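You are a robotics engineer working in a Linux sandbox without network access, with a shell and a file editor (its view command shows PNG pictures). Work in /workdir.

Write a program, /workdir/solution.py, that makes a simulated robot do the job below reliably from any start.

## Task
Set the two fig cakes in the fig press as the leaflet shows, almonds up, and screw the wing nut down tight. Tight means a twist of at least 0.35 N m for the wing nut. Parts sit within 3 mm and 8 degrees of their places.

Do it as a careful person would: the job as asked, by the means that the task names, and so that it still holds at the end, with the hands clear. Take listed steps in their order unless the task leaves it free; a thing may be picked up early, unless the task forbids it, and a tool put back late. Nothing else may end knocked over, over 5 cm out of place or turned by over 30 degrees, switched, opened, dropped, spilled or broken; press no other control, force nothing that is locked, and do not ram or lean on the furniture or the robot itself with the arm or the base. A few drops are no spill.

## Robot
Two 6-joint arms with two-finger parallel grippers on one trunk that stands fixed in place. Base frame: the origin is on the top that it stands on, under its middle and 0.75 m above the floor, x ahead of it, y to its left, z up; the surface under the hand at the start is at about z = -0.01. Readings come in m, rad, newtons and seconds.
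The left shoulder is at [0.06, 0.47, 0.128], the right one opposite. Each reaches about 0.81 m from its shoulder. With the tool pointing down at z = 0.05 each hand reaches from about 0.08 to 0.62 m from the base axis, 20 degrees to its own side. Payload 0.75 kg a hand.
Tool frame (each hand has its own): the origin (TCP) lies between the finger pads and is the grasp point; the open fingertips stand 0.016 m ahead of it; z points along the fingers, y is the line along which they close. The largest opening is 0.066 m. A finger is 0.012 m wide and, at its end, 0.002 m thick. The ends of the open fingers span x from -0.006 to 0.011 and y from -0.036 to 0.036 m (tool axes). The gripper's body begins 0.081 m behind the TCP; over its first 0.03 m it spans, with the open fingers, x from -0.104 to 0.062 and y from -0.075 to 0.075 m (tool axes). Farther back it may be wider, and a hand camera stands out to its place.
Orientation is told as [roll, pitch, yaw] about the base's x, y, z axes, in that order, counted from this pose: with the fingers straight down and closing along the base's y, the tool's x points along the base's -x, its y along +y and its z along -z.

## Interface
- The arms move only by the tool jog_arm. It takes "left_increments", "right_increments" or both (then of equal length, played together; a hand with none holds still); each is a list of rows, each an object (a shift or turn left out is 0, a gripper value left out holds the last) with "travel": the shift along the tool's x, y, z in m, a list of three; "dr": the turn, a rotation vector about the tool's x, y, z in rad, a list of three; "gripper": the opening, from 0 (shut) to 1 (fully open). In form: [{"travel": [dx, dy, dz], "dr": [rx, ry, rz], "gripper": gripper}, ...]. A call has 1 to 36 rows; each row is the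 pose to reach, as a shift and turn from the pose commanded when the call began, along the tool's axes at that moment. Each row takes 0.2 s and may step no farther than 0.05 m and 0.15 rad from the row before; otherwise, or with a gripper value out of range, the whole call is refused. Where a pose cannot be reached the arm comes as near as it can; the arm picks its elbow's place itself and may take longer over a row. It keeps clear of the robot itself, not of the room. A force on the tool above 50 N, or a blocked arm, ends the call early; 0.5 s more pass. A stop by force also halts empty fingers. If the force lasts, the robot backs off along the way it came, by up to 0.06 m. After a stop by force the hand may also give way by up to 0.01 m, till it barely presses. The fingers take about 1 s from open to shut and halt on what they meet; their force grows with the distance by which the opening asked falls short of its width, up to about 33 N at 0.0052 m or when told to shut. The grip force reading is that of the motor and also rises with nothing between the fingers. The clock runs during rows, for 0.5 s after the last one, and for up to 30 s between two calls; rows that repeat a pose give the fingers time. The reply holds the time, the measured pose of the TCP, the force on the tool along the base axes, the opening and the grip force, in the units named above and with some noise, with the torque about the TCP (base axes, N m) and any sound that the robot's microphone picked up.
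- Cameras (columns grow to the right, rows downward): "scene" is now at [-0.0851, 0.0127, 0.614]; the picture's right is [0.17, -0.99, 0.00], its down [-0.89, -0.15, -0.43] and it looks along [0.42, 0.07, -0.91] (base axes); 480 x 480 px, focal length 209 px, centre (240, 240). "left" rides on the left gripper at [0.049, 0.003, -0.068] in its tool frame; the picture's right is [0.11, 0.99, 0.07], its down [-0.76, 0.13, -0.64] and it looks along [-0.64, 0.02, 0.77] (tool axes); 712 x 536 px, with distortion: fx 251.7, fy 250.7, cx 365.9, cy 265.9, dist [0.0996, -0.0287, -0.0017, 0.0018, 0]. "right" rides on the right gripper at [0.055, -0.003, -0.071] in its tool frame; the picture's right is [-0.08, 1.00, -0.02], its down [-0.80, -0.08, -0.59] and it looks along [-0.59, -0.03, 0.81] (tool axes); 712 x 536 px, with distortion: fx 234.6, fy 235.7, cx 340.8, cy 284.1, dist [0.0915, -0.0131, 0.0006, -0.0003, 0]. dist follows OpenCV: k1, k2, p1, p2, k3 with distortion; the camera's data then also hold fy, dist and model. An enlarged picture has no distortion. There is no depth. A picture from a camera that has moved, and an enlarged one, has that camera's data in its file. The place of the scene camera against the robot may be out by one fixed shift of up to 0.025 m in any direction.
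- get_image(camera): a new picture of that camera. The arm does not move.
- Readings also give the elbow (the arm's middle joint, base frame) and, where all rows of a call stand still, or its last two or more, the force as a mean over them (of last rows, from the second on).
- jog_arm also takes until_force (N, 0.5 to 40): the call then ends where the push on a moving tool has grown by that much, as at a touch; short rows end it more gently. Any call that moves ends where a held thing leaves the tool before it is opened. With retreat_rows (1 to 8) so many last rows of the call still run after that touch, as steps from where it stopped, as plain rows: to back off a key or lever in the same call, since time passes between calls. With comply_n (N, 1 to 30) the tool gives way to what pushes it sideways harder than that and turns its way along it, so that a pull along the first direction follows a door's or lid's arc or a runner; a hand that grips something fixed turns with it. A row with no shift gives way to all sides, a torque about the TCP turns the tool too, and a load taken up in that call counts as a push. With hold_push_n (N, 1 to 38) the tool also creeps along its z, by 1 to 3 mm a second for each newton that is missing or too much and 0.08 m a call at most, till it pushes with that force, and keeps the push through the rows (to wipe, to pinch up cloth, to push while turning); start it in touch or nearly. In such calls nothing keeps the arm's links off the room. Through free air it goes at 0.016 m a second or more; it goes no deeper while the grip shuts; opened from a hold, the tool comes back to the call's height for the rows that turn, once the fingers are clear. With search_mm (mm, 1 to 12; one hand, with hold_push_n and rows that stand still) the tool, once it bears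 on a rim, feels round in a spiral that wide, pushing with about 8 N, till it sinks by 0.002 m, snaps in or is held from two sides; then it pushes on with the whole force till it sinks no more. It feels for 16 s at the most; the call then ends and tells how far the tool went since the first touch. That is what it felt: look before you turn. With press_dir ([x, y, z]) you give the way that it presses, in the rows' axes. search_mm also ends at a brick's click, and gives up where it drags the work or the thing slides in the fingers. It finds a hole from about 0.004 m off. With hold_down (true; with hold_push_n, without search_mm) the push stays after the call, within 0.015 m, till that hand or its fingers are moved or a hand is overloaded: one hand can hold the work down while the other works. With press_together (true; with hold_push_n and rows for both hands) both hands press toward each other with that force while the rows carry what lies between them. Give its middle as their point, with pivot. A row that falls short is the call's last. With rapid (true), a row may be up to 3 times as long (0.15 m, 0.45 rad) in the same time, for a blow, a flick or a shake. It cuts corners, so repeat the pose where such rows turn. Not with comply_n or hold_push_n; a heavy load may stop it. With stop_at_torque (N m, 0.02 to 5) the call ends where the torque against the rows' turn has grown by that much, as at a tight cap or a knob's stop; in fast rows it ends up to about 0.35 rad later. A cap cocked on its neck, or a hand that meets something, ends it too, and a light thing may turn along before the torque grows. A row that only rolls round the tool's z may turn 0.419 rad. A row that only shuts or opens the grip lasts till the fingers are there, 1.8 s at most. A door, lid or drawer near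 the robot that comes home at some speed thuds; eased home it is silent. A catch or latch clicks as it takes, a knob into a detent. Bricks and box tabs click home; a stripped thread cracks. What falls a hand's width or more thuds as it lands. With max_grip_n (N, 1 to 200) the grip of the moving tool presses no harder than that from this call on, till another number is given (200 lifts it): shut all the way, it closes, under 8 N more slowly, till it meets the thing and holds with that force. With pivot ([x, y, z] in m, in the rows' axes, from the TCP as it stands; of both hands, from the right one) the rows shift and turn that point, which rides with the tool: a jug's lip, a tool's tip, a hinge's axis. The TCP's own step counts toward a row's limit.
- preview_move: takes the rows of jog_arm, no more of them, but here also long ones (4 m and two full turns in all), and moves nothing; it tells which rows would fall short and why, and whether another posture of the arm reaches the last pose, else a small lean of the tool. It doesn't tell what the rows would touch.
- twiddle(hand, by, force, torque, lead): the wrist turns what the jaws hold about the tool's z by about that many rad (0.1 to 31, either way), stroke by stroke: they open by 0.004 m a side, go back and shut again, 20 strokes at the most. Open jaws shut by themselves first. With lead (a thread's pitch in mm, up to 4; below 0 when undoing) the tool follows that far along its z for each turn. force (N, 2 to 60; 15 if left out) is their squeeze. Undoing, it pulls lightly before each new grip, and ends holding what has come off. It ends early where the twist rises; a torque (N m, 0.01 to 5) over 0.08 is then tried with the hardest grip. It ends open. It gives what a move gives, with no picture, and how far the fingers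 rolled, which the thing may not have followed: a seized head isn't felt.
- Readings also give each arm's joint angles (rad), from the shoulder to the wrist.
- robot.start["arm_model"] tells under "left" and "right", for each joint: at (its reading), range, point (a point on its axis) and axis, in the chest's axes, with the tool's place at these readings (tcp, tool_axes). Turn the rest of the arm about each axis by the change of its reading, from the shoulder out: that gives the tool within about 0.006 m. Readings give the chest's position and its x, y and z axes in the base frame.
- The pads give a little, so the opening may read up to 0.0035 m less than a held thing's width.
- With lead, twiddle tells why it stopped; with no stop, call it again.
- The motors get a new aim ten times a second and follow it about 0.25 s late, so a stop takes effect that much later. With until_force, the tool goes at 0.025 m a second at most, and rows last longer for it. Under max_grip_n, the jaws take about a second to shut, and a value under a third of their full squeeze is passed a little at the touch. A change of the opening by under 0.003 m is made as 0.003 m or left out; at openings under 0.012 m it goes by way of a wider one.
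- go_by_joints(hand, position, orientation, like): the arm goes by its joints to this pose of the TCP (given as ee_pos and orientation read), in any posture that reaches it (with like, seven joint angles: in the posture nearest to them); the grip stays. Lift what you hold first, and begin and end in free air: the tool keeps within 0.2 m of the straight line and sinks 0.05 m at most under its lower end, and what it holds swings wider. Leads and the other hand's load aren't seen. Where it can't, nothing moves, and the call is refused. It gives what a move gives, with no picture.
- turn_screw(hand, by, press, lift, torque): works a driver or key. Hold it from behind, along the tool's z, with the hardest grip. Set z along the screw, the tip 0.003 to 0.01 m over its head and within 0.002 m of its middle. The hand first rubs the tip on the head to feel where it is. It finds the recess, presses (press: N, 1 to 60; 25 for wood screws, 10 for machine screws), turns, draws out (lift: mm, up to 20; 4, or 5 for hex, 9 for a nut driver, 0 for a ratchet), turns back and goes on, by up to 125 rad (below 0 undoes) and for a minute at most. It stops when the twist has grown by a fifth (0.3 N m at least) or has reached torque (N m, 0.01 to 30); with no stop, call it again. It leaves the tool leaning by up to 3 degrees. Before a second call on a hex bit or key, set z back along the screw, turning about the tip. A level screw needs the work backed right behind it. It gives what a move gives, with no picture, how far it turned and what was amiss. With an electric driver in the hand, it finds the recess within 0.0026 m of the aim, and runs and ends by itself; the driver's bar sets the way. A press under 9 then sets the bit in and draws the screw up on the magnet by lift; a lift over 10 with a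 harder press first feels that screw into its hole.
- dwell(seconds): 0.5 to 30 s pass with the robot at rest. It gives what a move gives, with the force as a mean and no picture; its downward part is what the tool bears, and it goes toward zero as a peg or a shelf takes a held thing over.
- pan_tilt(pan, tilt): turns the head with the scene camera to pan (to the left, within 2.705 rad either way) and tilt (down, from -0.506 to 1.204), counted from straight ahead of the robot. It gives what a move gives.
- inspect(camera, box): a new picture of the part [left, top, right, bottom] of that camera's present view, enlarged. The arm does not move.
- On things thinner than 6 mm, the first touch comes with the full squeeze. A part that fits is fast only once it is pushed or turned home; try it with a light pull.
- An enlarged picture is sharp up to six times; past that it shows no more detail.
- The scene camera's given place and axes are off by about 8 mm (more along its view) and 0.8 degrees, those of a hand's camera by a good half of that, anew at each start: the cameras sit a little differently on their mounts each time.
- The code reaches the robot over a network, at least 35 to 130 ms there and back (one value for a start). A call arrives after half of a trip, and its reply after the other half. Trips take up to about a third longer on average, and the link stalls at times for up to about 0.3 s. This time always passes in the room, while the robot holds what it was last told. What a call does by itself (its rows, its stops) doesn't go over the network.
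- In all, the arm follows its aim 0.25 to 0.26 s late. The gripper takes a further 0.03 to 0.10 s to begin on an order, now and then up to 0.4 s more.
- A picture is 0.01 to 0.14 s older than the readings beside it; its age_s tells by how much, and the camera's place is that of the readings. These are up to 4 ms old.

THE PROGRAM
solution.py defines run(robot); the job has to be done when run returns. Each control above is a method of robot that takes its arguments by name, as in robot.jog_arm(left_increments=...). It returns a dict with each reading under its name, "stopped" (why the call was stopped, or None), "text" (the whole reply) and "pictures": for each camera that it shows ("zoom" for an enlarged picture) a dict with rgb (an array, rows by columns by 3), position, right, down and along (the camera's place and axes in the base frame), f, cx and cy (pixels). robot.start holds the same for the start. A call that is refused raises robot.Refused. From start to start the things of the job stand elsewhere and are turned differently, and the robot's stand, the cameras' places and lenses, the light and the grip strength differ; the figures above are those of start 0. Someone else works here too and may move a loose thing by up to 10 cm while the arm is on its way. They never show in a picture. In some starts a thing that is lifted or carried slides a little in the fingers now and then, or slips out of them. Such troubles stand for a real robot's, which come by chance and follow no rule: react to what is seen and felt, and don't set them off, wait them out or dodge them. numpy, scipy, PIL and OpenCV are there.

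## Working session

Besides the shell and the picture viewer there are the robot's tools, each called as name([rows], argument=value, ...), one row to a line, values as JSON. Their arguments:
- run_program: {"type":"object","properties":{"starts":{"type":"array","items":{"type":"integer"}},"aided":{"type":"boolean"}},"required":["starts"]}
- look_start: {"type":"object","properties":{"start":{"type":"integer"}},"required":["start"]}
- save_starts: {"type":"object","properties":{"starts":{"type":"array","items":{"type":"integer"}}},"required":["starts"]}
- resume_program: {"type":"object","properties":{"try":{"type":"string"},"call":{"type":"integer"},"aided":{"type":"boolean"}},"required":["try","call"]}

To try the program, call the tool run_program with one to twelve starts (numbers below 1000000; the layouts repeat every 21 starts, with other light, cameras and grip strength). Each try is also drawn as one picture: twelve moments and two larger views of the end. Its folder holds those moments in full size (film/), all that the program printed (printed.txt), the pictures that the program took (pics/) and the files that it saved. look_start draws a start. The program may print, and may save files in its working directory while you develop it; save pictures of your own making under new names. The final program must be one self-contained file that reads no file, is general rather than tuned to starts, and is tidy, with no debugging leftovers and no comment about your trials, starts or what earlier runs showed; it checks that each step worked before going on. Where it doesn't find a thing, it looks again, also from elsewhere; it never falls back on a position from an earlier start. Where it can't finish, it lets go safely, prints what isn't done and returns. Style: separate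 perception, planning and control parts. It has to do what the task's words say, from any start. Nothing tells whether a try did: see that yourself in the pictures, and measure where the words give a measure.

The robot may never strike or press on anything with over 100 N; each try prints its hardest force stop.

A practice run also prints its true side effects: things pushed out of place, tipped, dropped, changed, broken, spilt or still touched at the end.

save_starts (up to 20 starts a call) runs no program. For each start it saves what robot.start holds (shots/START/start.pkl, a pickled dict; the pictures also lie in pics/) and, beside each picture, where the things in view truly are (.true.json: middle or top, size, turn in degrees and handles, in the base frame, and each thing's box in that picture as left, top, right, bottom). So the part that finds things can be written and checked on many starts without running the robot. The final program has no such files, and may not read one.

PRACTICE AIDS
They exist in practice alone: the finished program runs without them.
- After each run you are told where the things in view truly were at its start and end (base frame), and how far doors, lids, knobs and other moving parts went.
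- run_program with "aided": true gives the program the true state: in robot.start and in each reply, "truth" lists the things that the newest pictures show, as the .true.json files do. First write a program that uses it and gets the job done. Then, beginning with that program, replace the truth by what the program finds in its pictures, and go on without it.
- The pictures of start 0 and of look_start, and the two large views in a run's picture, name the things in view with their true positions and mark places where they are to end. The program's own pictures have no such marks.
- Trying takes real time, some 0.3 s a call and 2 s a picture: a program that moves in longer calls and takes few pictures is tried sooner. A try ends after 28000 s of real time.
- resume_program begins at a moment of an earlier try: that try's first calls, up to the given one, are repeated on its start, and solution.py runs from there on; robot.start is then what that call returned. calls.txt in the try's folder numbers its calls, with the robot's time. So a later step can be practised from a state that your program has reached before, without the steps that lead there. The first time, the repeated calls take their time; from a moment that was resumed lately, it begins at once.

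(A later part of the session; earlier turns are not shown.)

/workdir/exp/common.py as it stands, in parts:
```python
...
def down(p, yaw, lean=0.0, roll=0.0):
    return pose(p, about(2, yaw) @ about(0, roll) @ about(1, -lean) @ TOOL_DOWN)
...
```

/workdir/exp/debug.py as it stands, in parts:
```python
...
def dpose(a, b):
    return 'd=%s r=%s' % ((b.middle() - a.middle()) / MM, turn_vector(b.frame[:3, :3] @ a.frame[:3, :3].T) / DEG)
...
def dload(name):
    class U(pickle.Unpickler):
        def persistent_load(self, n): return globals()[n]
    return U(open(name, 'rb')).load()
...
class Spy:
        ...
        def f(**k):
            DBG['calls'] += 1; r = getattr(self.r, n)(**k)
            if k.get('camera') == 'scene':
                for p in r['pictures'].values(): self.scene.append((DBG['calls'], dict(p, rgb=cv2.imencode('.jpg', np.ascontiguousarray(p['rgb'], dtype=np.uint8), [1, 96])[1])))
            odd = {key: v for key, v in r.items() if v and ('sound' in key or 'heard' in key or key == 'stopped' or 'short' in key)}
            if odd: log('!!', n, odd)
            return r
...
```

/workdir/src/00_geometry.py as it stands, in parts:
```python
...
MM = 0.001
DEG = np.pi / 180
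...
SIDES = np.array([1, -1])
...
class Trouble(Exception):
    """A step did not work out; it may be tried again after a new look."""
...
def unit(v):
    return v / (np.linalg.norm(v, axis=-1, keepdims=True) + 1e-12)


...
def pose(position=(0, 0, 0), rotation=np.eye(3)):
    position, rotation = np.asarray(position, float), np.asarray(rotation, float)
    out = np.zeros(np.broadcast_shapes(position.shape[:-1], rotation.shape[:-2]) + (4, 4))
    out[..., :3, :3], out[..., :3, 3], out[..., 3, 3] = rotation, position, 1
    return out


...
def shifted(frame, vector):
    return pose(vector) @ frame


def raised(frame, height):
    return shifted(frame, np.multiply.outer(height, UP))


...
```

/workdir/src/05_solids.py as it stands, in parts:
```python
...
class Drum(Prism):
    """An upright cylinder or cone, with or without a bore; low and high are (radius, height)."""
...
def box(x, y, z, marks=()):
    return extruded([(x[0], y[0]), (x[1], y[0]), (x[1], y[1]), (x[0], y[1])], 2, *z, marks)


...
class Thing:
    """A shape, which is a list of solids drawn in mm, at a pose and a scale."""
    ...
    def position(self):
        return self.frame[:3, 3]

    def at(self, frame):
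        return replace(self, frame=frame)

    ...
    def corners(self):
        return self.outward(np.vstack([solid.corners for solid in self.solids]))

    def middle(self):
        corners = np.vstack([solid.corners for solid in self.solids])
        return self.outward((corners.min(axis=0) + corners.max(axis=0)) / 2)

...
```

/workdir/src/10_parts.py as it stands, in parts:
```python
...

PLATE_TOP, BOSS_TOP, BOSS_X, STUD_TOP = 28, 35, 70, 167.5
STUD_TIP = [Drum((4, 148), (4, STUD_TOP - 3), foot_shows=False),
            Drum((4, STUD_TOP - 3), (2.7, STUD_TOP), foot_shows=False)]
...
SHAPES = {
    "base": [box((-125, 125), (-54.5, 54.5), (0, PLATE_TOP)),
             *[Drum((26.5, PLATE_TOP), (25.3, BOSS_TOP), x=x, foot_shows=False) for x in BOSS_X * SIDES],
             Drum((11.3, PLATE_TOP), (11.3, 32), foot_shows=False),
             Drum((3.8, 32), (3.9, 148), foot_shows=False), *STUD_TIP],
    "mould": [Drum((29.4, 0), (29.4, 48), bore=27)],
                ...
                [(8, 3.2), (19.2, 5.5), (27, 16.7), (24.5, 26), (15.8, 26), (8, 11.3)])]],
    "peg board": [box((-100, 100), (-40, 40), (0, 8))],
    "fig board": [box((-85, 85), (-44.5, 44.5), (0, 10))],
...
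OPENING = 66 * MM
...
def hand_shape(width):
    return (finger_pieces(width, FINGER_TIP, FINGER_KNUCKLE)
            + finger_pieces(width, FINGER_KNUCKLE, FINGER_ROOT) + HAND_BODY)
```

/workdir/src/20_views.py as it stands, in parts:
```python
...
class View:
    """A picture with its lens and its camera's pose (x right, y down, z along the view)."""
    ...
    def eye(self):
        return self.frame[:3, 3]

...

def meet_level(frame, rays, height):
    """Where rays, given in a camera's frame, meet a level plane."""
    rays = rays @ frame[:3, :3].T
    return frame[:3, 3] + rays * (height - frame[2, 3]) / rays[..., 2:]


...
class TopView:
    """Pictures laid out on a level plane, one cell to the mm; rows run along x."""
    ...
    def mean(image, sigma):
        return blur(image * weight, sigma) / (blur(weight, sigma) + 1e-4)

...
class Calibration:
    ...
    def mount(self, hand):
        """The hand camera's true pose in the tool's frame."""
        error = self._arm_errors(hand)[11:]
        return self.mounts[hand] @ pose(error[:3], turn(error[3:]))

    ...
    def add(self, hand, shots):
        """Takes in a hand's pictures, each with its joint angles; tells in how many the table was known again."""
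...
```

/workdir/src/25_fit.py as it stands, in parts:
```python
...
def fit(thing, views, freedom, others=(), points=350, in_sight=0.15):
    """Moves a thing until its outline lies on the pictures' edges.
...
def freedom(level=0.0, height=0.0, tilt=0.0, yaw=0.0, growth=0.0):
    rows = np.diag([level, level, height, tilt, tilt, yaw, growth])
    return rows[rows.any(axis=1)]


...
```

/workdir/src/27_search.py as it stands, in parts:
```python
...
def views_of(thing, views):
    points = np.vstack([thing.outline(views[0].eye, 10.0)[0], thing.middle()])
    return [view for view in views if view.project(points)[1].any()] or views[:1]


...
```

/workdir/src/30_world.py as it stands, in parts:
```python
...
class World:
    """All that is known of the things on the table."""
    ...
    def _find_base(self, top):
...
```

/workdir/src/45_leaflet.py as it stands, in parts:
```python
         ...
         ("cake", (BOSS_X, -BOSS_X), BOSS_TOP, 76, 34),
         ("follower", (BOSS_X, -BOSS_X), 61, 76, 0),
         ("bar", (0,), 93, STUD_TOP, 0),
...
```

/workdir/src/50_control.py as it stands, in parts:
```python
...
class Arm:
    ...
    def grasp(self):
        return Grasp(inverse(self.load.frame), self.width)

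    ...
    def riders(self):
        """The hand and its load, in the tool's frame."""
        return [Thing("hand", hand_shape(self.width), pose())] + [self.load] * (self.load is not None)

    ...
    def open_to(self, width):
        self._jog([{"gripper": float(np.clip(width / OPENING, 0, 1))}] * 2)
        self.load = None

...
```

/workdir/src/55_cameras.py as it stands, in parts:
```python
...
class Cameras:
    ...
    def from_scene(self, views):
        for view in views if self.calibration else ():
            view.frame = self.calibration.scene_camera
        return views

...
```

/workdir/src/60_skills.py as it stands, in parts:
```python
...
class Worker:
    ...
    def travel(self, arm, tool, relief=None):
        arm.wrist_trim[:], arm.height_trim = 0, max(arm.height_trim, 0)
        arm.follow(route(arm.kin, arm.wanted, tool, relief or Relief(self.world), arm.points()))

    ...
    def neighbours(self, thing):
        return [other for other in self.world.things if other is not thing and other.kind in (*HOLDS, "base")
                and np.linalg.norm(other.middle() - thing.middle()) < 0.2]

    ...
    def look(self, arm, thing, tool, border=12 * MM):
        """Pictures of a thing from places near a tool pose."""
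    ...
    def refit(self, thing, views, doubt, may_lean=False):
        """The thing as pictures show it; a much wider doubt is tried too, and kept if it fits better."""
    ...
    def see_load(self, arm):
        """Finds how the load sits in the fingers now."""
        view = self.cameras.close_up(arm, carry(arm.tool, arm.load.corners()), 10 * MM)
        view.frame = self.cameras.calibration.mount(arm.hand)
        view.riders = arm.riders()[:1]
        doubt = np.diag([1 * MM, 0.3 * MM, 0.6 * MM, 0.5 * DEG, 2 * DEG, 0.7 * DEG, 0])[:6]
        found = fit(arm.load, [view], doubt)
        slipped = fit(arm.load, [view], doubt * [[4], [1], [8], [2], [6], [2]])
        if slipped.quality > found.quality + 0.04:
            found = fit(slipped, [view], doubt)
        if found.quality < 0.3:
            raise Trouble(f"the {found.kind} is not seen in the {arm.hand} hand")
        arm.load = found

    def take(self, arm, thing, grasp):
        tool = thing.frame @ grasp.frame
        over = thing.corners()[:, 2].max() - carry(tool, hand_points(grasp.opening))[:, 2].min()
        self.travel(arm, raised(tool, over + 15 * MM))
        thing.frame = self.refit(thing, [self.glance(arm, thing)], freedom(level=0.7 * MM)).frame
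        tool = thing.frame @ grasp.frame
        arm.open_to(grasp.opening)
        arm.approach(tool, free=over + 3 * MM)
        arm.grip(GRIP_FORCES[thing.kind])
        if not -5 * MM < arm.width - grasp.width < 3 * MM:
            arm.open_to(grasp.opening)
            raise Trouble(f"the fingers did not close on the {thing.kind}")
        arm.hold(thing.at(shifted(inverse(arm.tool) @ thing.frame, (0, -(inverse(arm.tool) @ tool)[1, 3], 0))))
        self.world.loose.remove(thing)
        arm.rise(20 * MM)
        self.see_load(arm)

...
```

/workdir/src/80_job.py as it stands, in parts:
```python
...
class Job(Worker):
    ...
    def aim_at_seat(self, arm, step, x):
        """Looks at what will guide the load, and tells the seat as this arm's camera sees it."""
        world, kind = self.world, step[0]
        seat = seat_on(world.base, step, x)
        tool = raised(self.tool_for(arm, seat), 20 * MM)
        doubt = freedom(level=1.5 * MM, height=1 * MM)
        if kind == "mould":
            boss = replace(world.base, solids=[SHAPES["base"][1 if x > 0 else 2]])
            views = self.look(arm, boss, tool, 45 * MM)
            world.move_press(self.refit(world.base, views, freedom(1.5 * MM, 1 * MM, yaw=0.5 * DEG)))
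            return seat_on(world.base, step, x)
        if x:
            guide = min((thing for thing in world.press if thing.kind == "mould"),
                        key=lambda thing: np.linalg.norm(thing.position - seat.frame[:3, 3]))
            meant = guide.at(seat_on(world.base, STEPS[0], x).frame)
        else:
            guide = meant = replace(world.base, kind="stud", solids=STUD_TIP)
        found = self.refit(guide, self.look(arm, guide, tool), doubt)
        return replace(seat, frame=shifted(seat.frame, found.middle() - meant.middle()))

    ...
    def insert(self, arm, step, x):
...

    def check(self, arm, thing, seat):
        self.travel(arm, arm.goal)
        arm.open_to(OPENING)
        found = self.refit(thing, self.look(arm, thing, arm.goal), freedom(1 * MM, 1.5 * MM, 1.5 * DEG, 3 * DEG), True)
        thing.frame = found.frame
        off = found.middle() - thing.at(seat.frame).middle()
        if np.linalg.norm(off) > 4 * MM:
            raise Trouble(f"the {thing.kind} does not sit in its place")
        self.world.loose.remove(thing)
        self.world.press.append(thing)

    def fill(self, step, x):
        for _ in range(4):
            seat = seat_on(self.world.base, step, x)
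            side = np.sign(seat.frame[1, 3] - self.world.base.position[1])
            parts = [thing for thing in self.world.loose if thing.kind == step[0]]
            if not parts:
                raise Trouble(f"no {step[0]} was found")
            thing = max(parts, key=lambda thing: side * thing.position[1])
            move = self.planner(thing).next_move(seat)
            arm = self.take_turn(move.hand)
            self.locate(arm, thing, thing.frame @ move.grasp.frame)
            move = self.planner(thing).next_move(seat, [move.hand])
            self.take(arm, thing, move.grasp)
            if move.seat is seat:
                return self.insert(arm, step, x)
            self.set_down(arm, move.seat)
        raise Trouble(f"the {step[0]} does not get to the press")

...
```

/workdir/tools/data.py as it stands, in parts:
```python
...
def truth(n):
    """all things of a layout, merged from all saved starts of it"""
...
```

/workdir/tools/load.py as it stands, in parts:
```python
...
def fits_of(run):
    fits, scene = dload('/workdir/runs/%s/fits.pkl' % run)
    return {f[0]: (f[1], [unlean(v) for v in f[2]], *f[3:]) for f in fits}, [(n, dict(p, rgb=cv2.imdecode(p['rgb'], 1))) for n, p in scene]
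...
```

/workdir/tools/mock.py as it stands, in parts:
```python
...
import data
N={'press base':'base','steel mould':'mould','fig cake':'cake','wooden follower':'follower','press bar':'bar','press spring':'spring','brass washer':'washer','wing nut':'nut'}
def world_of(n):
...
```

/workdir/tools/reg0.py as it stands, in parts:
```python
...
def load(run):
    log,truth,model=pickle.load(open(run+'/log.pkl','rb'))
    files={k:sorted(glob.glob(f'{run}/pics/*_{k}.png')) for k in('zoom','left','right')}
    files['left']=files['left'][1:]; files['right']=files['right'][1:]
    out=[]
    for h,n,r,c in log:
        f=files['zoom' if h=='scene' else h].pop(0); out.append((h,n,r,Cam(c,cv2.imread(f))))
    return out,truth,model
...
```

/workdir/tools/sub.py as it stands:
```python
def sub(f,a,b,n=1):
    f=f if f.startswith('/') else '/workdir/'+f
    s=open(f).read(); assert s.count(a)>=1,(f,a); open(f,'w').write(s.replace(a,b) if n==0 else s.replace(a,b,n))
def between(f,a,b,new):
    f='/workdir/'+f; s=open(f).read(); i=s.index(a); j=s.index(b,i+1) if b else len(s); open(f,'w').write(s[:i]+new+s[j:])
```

View /workdir/pics/m2.jpg

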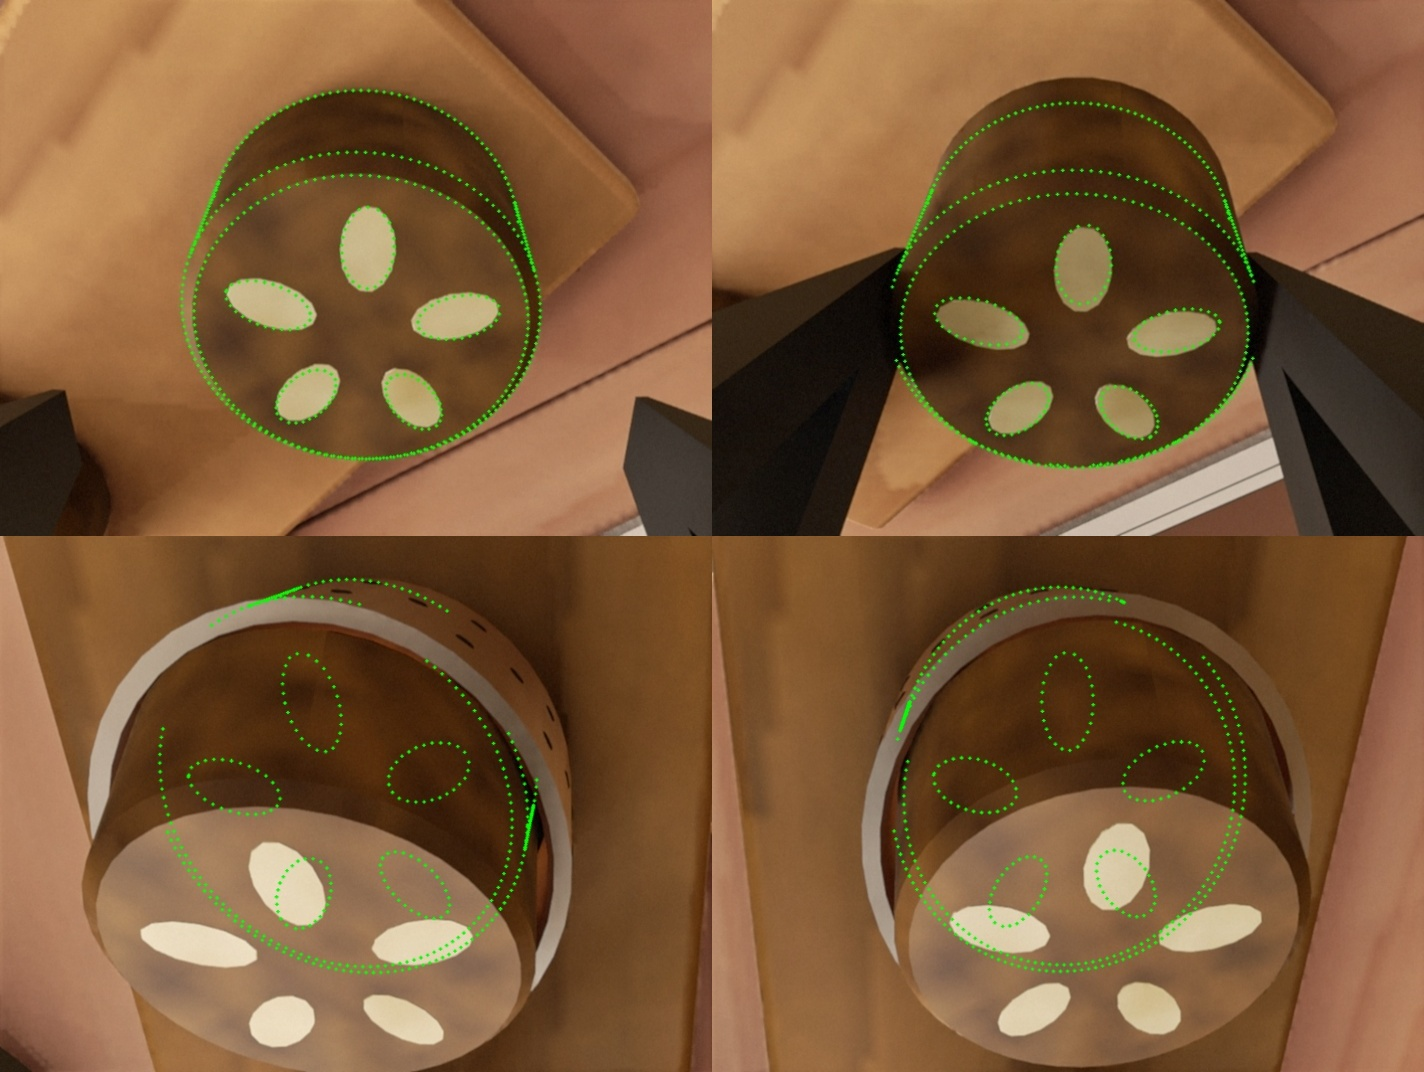

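```bash
cd /workdir && cat > /tmp/t1.py <<'EOF'
exec(open('/workdir/tools/load.py').read())
for run in (5,8,1,2):
    F, S = fits_of('014_start%d'%run)
    n=[n for n,f in F.items() if f[0].kind=='cake' and np.linalg.norm(f[0].position)<0.06][0]
    t, (v,), fr, others, out = F[n]; M=v.frame.copy(); w=v.riders[0].solids[0].corners[0,1]*2
    print(run,'w',w,'nominal',50*t.scale,'ratio',w/50/t.scale)
    res=[]
    for kx,ky,kz in itertools.product((1,1.02,1.04),(0.9,0.915,0.93,0.945,0.96),(1,1.03)):
        s=np.array([kx,ky,kz]); c=t.middle(); v.frame=pose((M[:3,3]-c)/s+c, s[:,None]*M[:3,:3]); v.riders=[Thing('h',hand_shape(w*MM/ky),pose())]
        o=fit(t,[v],fr); res.append((o.quality,kx,ky,kz,dpose(t,o)))
    for r in sorted(res)[::-1][:3]: print('   %.2f'%r[0],*r[1:])
EOF
OMP_NUM_THREADS=1 python3 /tmp/t1.py
cat > /tmp/t2.py <<'EOF'
exec(open('/workdir/tools/load.py').read())
ims=[]
for run in (8,2):
    F, S = fits_of('014_start%d'%run)
    ns=[n for n,f in F.items() if f[0].kind=='base']
    t, vs, fr, others, out = F[ns[-1]]
    ims.append(np.hstack([cv2.resize((255*(v.rgb[...,::-1]/255.)**0.7).astype(np.uint8),(712,536)) for v in vs]))
cv2.imwrite('/workdir/pics/m1.jpg',np.vstack(ims))
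EOF
python3 /tmp/t2.py
```

```text
5 w 45.1 nominal 49.31145434119551 ratio 0.9145948056600472
   0.55 1.02 0.945 1.03 d=[-1.   0.2  2.2] r=[ 0.3 -0.7  0.5]
   0.55 1 0.93 1.03 d=[-0.2  0.2  1.1] r=[ 0.3 -0.9  0.6]
   0.55 1.04 0.96 1 d=[-1.5 -0.   2.9] r=[ 0.7 -0.   0.4]
8 w 42.5 nominal 46.89253741757003 ratio 0.9063275809015144
   0.62 1 0.915 1 d=[-0.3  0.3  0.4] r=[-0.1 -1.1  0.2]
   0.61 1 0.93 1.03 d=[-0.8  0.4  1.3] r=[-0.1 -1.6  0.2]
   0.61 1.02 0.945 1.03 d=[-1.5  0.5  2.5] r=[-0.  -1.3  0.1]
1 w 44.699999999999996 nominal 49.60190510664835 ratio 0.9011750638184393
   0.53 1 0.915 1 d=[-0.8 -0.5  0.7] r=[-0.1 -0.7  0.1]
   0.53 1.02 0.93 1.03 d=[-1.6 -0.6  2.3] r=[-0.1 -0.9  0.1]
   0.52 1 0.915 1.03 d=[-0.8 -0.5  1. ] r=[-0.1 -1.1 -0. ]
2 w 41.4 nominal 46.06681797821211 ratio 0.8986945879261872
   0.67 1 0.9 1 d=[ 0.7 -0.1 -0.3] r=[-0.3 -0.2  0.4]
   0.67 1 0.915 1.03 d=[ 0.3 -0.   0.7] r=[-0.3 -0.5  0.4]
   0.67 1.02 0.915 1 d=[-0.1  0.   1. ] r=[-0.3  0.   0.3]
```

View /workdir/pics/m1.jpg

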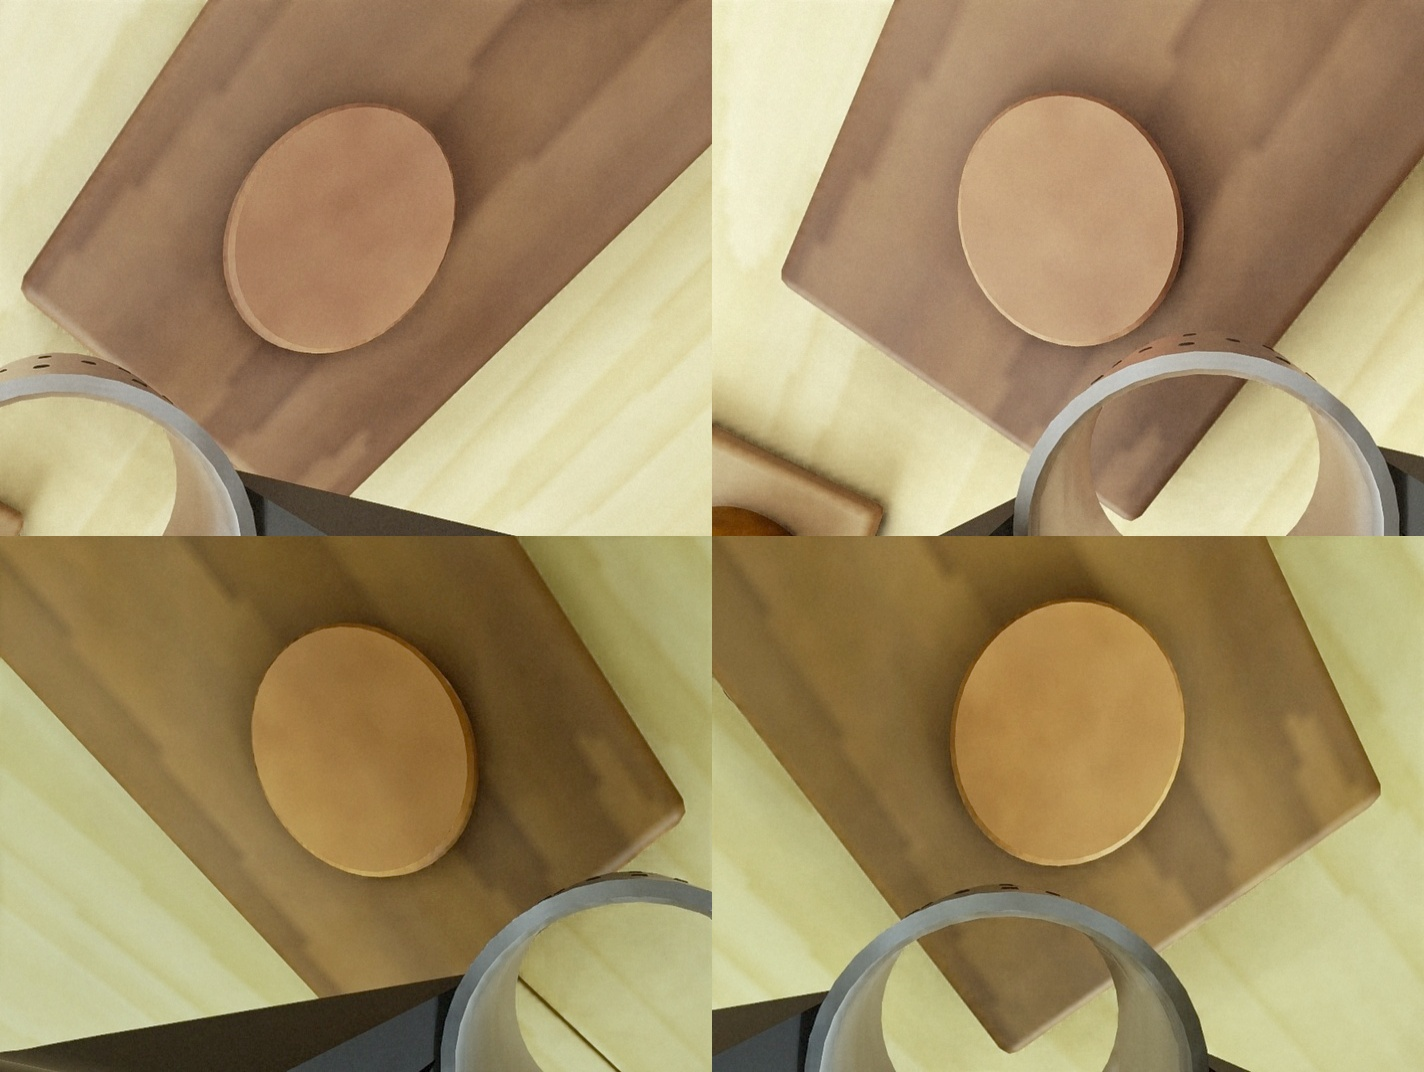

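```bash
cd /workdir && cat > /tmp/t2.py <<'EOF'
exec(open('/workdir/tools/load.py').read())
sys.path.insert(0,'/workdir/tools'); import data
D=[]
for run in (5,8,1,2):
    T={t['name']:t for t in data.truth(run)}; sc=(T['press base']['size'][0]+T['press bar']['size'][0]+T['peg board']['size'][0]+T['press base']['size'][1])/0.760
    F, S = fits_of('014_start%d'%run); seen=set()
    for n,f in F.items():
        if f[0].kind=='base' and round(f[1][0].eye[0],4) not in seen:
            seen.add(round(f[1][0].eye[0],4))
            m=[F[k][-1] for k in F if k>n and F[k][0].kind=='mould' and len(F[k][1])==2][0]
            m=fit(replace(m,scale=sc),[F[k][1] for k in F if F[k][-1] is m][0],freedom(1*MM,1*MM))
            b=replace(f[-1],scale=sc); b.frame=b.frame.copy(); b.frame[2,3]=m.position[2]-28*sc*MM; D.append((b,f[1])); print(run,round(sc,4),b.position/MM)
def model(p):
    return [box((-p['L'],p['L']),(-p['W'],p['W']),(p['z0'],p['H']))]+[d for x in p['X']*SIDES for d in (Drum((p['r0'],27),(p['r0'],p['h0']),x=x,foot_shows=False),Drum((p['r0'],p['h0']),(p['r1'],p['h1']),x=x,foot_shows=False))]+[Drum((p['rc'],27),(p['rc'],p['hc']),foot_shows=False)]
def score(p): return np.mean([fit(replace(b,solids=model(p)),vs,freedom(0.5*MM,0,yaw=0.2*DEG),points=900).quality for b,vs in D])
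p=dict(L=124.6,W=54.6,z0=1,H=26,X=70,r0=26,h0=33,r1=24.8,h1=34.2,rc=11.3,hc=31); best=score(p); print(best)
for st in (1,0.5,0.25):
  for k in p:
    for sg in (1,-1):
        while True:
            q=dict(p); q[k]+=sg*st*(1 if k[0] in 'hHz' else 0.4)
            if q['h0']>=q['h1']: break
            s=score(q)
            if s>best+1e-3: p,best=q,s
            else: break
  print(round(best,3),{k:round(v,2) for k,v in p.items()},flush=True)
EOF
OMP_NUM_THREADS=1 python3 /tmp/t2.py
```

```text
5 0.9908 [143.5  22.   -6.9]
5 0.9908 [143.7  22.7  -6.8]
8 0.9447 [215.2  69.5  -7.2]
8 0.9447 [215.6  69.7  -6.6]
1 1.0 [208.  140.2  -9.5]
1 1.0 [207.5 140.4  -9.7]
1 1.0 [208.1 140.3  -9.7]
2 0.9289 [309.8 100.2  -9.8]
2 0.9289 [308.9  99.9 -10.3]
0.5036152477962252
0.57 {'L': 124.6, 'W': 54.6, 'z0': 1, 'H': 26, 'X': 70, 'r0': 25.6, 'h0': 32, 'r1': 24.4, 'h1': 34.2, 'rc': 11.3, 'hc': 31}
0.638 {'L': 124.2, 'W': 54.4, 'z0': 1, 'H': 26, 'X': 70, 'r0': 25.8, 'h0': 32.5, 'r1': 24.6, 'h1': 33.7, 'rc': 11.1, 'hc': 31}
0.644 {'L': 124.2, 'W': 54.4, 'z0': 1, 'H': 26, 'X': 70, 'r0': 25.7, 'h0': 32.5, 'r1': 24.6, 'h1': 33.95, 'rc': 11.1, 'hc': 31}
```

```bash
cd /workdir && python3 - <<'EOF'
exec(open('/workdir/tools/sub.py').read())
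f='src/10_parts.py'
sub(f,'= 28, 35, 70, 167.5','= 28, 34, 70, 167.5')
between(f,'    "base": [box','    "mould"','''    "base": [box((-124.2, 124.2), (-54.4, 54.4), (0, PLATE_TOP - 2)), *boss(BOSS_X), *boss(-BOSS_X),
             Drum((11.1, PLATE_TOP), (11.1, 31), foot_shows=False),
             Drum((3.8, 31), (3.9, 148), foot_shows=False), *STUD_TIP],
''')
sub(f,'PLATE_TOP, BOSS_TOP, BOSS_X, STUD_TOP =','''def boss(x):
    return [Drum((25.7, PLATE_TOP), (25.7, BOSS_TOP - 1.4), x=x, foot_shows=False),
            Drum((25.7, BOSS_TOP - 1.4), (24.6, BOSS_TOP), x=x, foot_shows=False)]


PLATE_TOP, BOSS_TOP, BOSS_X, STUD_TOP =''')
sub('src/80_job.py','''            boss = replace(world.base, solids=[SHAPES["base"][1 if x > 0 else 2]])
            views = self.look(arm, boss, tool, 45 * MM)''','''            views = self.look(arm, replace(world.base, solids=boss(x)), tool, 45 * MM)''')
EOF
cat > /tmp/t2.py <<'EOF'
exec(open('/workdir/tools/load.py').read())
sys.path.insert(0,'/workdir/tools'); import data
for run in (5,8,1,2):
    T={t['name']:t for t in data.truth(run)}; sc=(T['press base']['size'][0]+T['press bar']['size'][0]+T['peg board']['size'][0]+T['press base']['size'][1])/0.760
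    F, S = fits_of('014_start%d'%run); job,_,_=dload('/workdir/runs/014_start%d/ck_mould70.pkl'%run)
    tiles=job.cameras.from_scene([View(p) for n,p in S[1:] if n<30]); w=World(job.world.table); w.fixed=job.world.fixed[:4]; top=TopView(tiles,w.table)
    w._find_base(top); b=w.base
    b2=fit(b,views_of(b,tiles),freedom(1*MM,0,0,0.5*DEG,0.01),points=800)
    print(run,'true %.4f'%sc,'old %.4f'%job.world.scale,'new %.4f %.2f'%(w.scale,b.quality),b.position/MM,'refit %.4f'%b2.scale,b2.position/MM,w.table/MM)
    bar=[t for t in job.world.loose if t.kind=='bar'][0]; bar=bar.at(shifted(bar.frame,unit(top.frame[:3,3]-bar.middle())/unit(top.frame[:3,3]-bar.middle())[2]*(w.table-bar.position[2])))
    print('   bar %.4f'%fit(bar,views_of(bar,tiles),freedom(1*MM,0,0,0.5*DEG,0.01)).scale, ' hand', *['%s %.3f'%(f[0].kind,fit(f[-1],f[1],freedom(1*MM,1*MM,0,0.5*DEG,0.01),f[3]).scale) for n,f in F.items() if len(f[1])==2 and f[-1].quality>0.5 and f[0].kind!='base'][:12])
EOF
OMP_NUM_THREADS=1 python3 /tmp/t2.py
```

```text
5 true 0.9908 old 0.9862 new 0.9948 0.59 [144.4  22.3  -8.7] refit 0.9947 [144.4  22.4  -8.7] -7.501722617893244
   bar 0.9907  hand mould 0.985 mould 0.994 mould 0.992 mould 0.989 cake 0.993 cake 0.992 cake 0.992 cake 0.991 cake 0.991 cake 0.991 cake 0.994
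8 true 0.9447 old 0.9379 new 0.9446 0.59 [216.8  69.6  -8.3] refit 0.9444 [216.7  69.5  -8.2] -7.040140814651904
   bar 0.9410  hand mould 0.944 mould 0.943 mould 0.946 mould 0.945 mould 0.944 mould 0.944 cake 0.948 cake 0.943 cake 0.942 cake 0.942 cake 0.941 mould 0.946
1 true 1.0000 old 0.9920 new 1.0014 0.59 [209.2 141.2 -11.5] refit 1.0013 [209.2 141.1 -11.5] -9.684601565176424
   bar 0.9783  hand mould 0.989 mould 0.991 mould 0.991 mould 1.001 mould 1.001 mould 0.999 mould 0.999 mould 1.002 mould 1.002 cake 0.998 cake 0.997 cake 0.999
2 true 0.9289 old 0.9213 new 0.9271 0.60 [309.7 100.  -10.1] refit 0.9277 [309.7 100.  -10.2] -10.378840947031376
   bar 0.9180  hand mould 0.927 mould 0.926 mould 0.929 mould 0.926 mould 0.923 mould 0.931 mould 0.931 cake 0.928 cake 0.928 cake 0.927 mould 0.930 mould 0.930
```

```bash
cd /workdir && python3 - <<'EOF'
exec(open('/workdir/tools/sub.py').read())
f='src/60_skills.py'
sub(f,'''        view.frame = self.cameras.calibration.mount(arm.hand)
        view.riders = arm.riders()[:1]
''','''        squash = (arm.width + 0.6 * MM) / (CAKE_WIDTH * arm.load.scale) if arm.load.kind == "cake" else 1.0
        view.frame = stretched(self.cameras.calibration.mount(arm.hand), np.array([1, min(squash, 1), 1]))
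        view.riders = [Thing("hand", hand_shape(arm.width / min(squash, 1)), pose())]
''')
sub(f,"if not -5 * MM < arm.width - grasp.width < 3 * MM:","if not 0.9 * grasp.width - 3.5 * MM < arm.width < grasp.width + 3 * MM:")
sub('src/20_views.py','def meet_level(','''def stretched(camera, squash):
    """A camera's pose as seen from a squashed thing, were all space stretched to undo the squash."""
    return pose(camera[:3, 3] / squash, squash[:, None] * camera[:3, :3])


def meet_level(''')
sub('src/10_parts.py','STUD_TIP = [','CAKE_WIDTH = 50 * MM\nSTUD_TIP = [')
sub('src/45_leaflet.py',"61, 76, 0","60, 76, 0"); sub('src/45_leaflet.py',"93,","92,"); sub('src/45_leaflet.py',"111,","110,"); sub('src/45_leaflet.py',"141,","140,"); sub('src/45_leaflet.py',"146,","145,")
f='src/80_job.py'
between(f,'    def check(','    def fill(','''    def check(self, arm, thing, seat):
        """Sees whether a part that was let go sits in its seat, or has stuck on its way down."""
        self.travel(arm, arm.goal)
        arm.open_to(OPENING)
        views = self.look(arm, thing, arm.goal, 20 * MM)
        try:
            found = self.refit(thing, views, freedom(1 * MM, 1.5 * MM, 1.5 * DEG, 3 * DEG), True)
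        except Trouble:
            doubt = freedom(1.5 * MM, 3 * MM, 8 * DEG, 6 * DEG)
            stuck = [fit(thing.at(raised(thing.frame, height)), views, doubt, self.neighbours(thing), points=250)
                     for height in np.arange(7 * MM, seat.entry + 5 * MM, 6 * MM)]
            found = self.refit(max(stuck, key=lambda guess: guess.quality), views, doubt / 2, True)
        meant, thing.frame = thing.at(seat.frame), found.frame
        if np.linalg.norm(found.middle() - meant.middle()) > 4.5 * MM:
            raise Trouble(f"the {thing.kind} does not sit in its place")
        self.world.loose.remove(thing)
        self.world.press.append(thing)

''')
EOF
cat > /tmp/t2.py <<'EOF'
exec(open('/workdir/tools/load.py').read())
for run in (5,8,1,2):
    F, S = fits_of('014_start%d'%run)
    t,views,fr,others,out=[f for f in F.values() if f[0].kind=='cake' and len(f[1])==2 and f[0].position[2]>0.015][0]
    doubt = freedom(1.5 * MM, 3 * MM, 8 * DEG, 6 * DEG)
    st=[fit(t.at(raised(t.frame,h)),views,doubt,others,points=250) for h in np.arange(1,47,6)*MM]
    b=max(st,key=lambda t:t.quality); c=fit(b,views,doubt/2,others)
    print(run,np.round([s.quality for s in st],2).tolist(),dpose(t,b),'%.2f'%c.quality,dpose(t,c))
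EOF
OMP_NUM_THREADS=1 python3 /tmp/t2.py; ./build.sh exp/debug.py; python3 tools/mock.py 5
```

```text
5 [0.14, 0.18, 0.17, 0.21, 0.3, 0.28, 0.26, 0.26] d=[-0.2  1.6 32.7] r=[17.2 -0.2 -1.3] 0.34 d=[ 0.1  0.3 32.1] r=[22.3  1.4 -0.6]
8 [0.17, 0.16, 0.18, 0.26, 0.5, 0.5, 0.5, 0.5] d=[ 1.  -1.2 28.9] r=[15.8  9.   0.3] 0.50 d=[ 1.  -1.2 28.8] r=[15.8  9.   0.4]
1 [0.19, 0.21, 0.22, 0.26, 0.25, 0.25, 0.23, 0.24] d=[-1.3  1.9 20.7] r=[-2.4 -7.4  2.3] 0.26 d=[-1.7  2.1 21.1] r=[-1.6 -7.8  4.1]
2 [0.48, 0.49, 0.39, 0.35, 0.31, 0.31, 0.35, 0.29] d=[0.  0.7 1.3] r=[-2.5  2.  -1.4] 0.50 d=[-0.1  0.8  1.4] r=[-2.4  2.7 -1.6]
5 mou:l0 mou:l10 cak:l10 cak:l10 fol:r10 fol:l20 bar:r10 spr:r10 was:r10 nut:r0 calls 571 pics 91 cpu 22
```

run_program(starts=[5,8,2], aided=true)

```text
start 5: the program ran to its end; ended at 834 s after 821 calls; force stops 0; side effects: none; picture: runs/015_start5/film.png
truly, at the start (base frame, m): press base middle [0.142, 0.02, 0.076], turned -95.0 degrees; steel mould middle [0.117, 0.328, 0.016], turned -62.0 degrees; fig cake middle [0.307, 0.242, 0.017], turned -8.0 degrees; wooden follower middle [0.277, -0.097, 0.015], turned -109.0 degrees; steel mould middle [0.09, 0.23, 0.016], turned -134.0 degrees; fig cake middle [0.298, 0.149, 0.017], turned 9.0 degrees; wooden follower middle [0.235, -0.263, 0.015], turned -39.0 degrees; press bar middle [0.327, -0.174, 0.001], turned -99.0 degrees; press spring middle [0.134, -0.173, 0.015], turned -115.0 degrees; brass washer middle [0.133, -0.237, 0.015], turned -106.0 degrees; wing nut middle [0.126, -0.302, 0.013], turned -37.0 degrees; stoneware crock middle [0.415, -0.457, 0.06], turned -145.0 degrees; fig board middle [0.301, 0.194, -0.002], turned -80.0 degrees; leaflet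 middle [0.498, 0.332, 0.121], turned -92.0 degrees; peg board middle [0.133, -0.237, 0.004], turned -91.0 degrees
truly, at the end (base frame, m): press base middle [0.142, 0.02, 0.076], turned -95.0 degrees; steel mould middle [0.148, 0.089, 0.044], turned 52.0 degrees; wooden follower middle [0.148, 0.088, 0.077], turned -95.0 degrees; steel mould middle [0.135, -0.049, 0.044], turned 175.0 degrees; wooden follower middle [0.135, -0.049, 0.077], turned -95.0 degrees; press bar middle [0.141, 0.019, 0.097], turned -95.0 degrees; press spring middle [0.141, 0.02, 0.12], turned -75.0 degrees; brass washer middle [0.142, 0.019, 0.138], turned -66.0 degrees; wing nut middle [0.126, -0.303, 0.013], turned -37.0 degrees; stoneware crock middle [0.415, -0.457, 0.06], turned -145.0 degrees; leaflet middle [0.498, 0.332, 0.121], turned -92.0 degrees; peg board middle [0.133, -0.238, 0.004], turned -91.0 degrees; fig board middle [0.301, 0.194, -0.002], turned -80.0 degrees
 806  recover TROUBLE Trouble('there is no way to move the nut')
 821   survey -> scale 0.995 table -7.3 leaflet [505 333 123] t0 q0.53, fig board [304 192  -3] t0 q0.51, peg board [ 132 -236   -3] t0 q0.56, nut [ 126 -300
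 821  end t=849 cpu=75

start 8: the program ran to its end; ended at 946 s after 875 calls; force stops 0; side effects: fig nut is still touched; picture: runs/015_start8/film.png
truly, at the start (base frame, m): press base middle [0.217, 0.069, 0.072], turned -95.0 degrees; steel mould middle [0.101, 0.306, 0.016], turned -55.0 degrees; fig cake middle [0.164, -0.14, 0.016], turned 153.0 degrees; wooden follower middle [0.173, 0.332, 0.015], turned -91.0 degrees; steel mould middle [0.313, -0.149, 0.016], turned -77.0 degrees; fig cake middle [0.164, -0.231, 0.016], turned 48.0 degrees; wooden follower middle [0.3, -0.24, 0.015], turned -49.0 degrees; press bar middle [0.391, -0.117, 0.002], turned -102.0 degrees; press spring middle [0.319, 0.421, 0.015], turned 88.0 degrees; brass washer middle [0.325, 0.346, 0.014], turned 85.0 degrees; wing nut middle [0.355, 0.281, 0.013], turned 94.0 degrees; leaflet middle [0.517, 0.387, 0.129], turned -100.0 degrees; peg board middle [0.325, 0.346, 0.005], turned -81.0 degrees; fig board middle [0.153, -0.185, -0.002], turned -87.0 degrees
truly, at the end (base frame, m): press base middle [0.217, 0.069, 0.072], turned -95.0 degrees; steel mould middle [0.223, 0.134, 0.042], turned 105.0 degrees; fig cake middle [0.223, 0.135, 0.039], turned 167.0 degrees; wooden follower middle [0.223, 0.134, 0.074], turned -95.0 degrees; steel mould middle [0.211, 0.003, 0.042], turned -172.0 degrees; fig cake middle [0.211, 0.003, 0.039], turned 55.0 degrees; wooden follower middle [0.211, 0.003, 0.074], turned -95.0 degrees; press bar middle [0.217, 0.069, 0.093], turned -95.0 degrees; press spring middle [0.217, 0.068, 0.115], turned 144.0 degrees; brass washer middle [0.217, 0.069, 0.132], turned 57.0 degrees; wing nut middle [0.216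, 0.069, 0.166], turned 84.0 degrees; fig board middle [0.153, -0.185, -0.002], turned -87.0 degrees; peg board middle [0.325, 0.346, 0.005], turned -81.0 degrees; leaflet middle [0.517, 0.387, 0.129], turned -100.0 degrees
    raise SystemError("stop")
SystemError: stop
 875  end t=936 cpu=112

start 2: the program ran to its end; ended at 1252 s after 1153 calls; force stops 0; side effects: fig nut is still touched; picture: runs/015_start2/film.png
truly, at the start (base frame, m): press base middle [0.31, 0.1, 0.068], turned -103.0 degrees; steel mould middle [0.275, -0.055, 0.013], turned -128.0 degrees; fig cake middle [0.394, 0.39, 0.013], turned 149.0 degrees; wooden follower middle [0.224, 0.306, 0.012], turned -114.0 degrees; steel mould middle [0.155, 0.27, 0.013], turned -98.0 degrees; fig cake middle [0.343, 0.3, 0.013], turned 53.0 degrees; wooden follower middle [0.29, -0.205, 0.012], turned -39.0 degrees; press bar middle [0.438, -0.097, -0.001], turned -80.0 degrees; press spring middle [0.18, -0.048, 0.012], turned 136.0 degrees; brass washer middle [0.165, -0.131, 0.011], turned -92.0 degrees; wing nut middle [0.143, -0.195, 0.01], turned 33.0 degrees; peg board middle [0.165, -0.131, 0.001], turned -93.0 degrees; fig board middle [0.367, 0.351, -0.005], turned -110.0 degrees; leaflet middle [0.66, 0.288, 0.12], turned -97.0 degrees
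truly, at the end (base frame, m): press base middle [0.31, 0.1, 0.068], turned -103.0 degrees; steel mould middle [0.295, 0.036, 0.038], turned 25.0 degrees; wooden follower middle [0.324, 0.164, 0.069], turned -103.0 degrees; steel mould middle [0.324, 0.164, 0.038], turned 40.0 degrees; wooden follower middle [0.295, 0.036, 0.069], turned 77.0 degrees; press bar middle [0.31, 0.101, 0.088], turned 78.0 degrees; press spring middle [0.31, 0.1, 0.11], turned 157.0 degrees; brass washer middle [0.31, 0.1, 0.126], turned -140.0 degrees; wing nut middle [0.31, 0.1, 0.159], turned 77.0 degrees; fig board middle [0.367, 0.351, -0.005], turned -110.0 degrees; peg board middle [0.165, -0.131, 0.001], turned -93.0 degrees; leaflet middle [0.66, 0.288, 0.12], turned -97.0 degrees
    raise SystemError("stop")
SystemError: stop
1153  end t=1259 cpu=93
```

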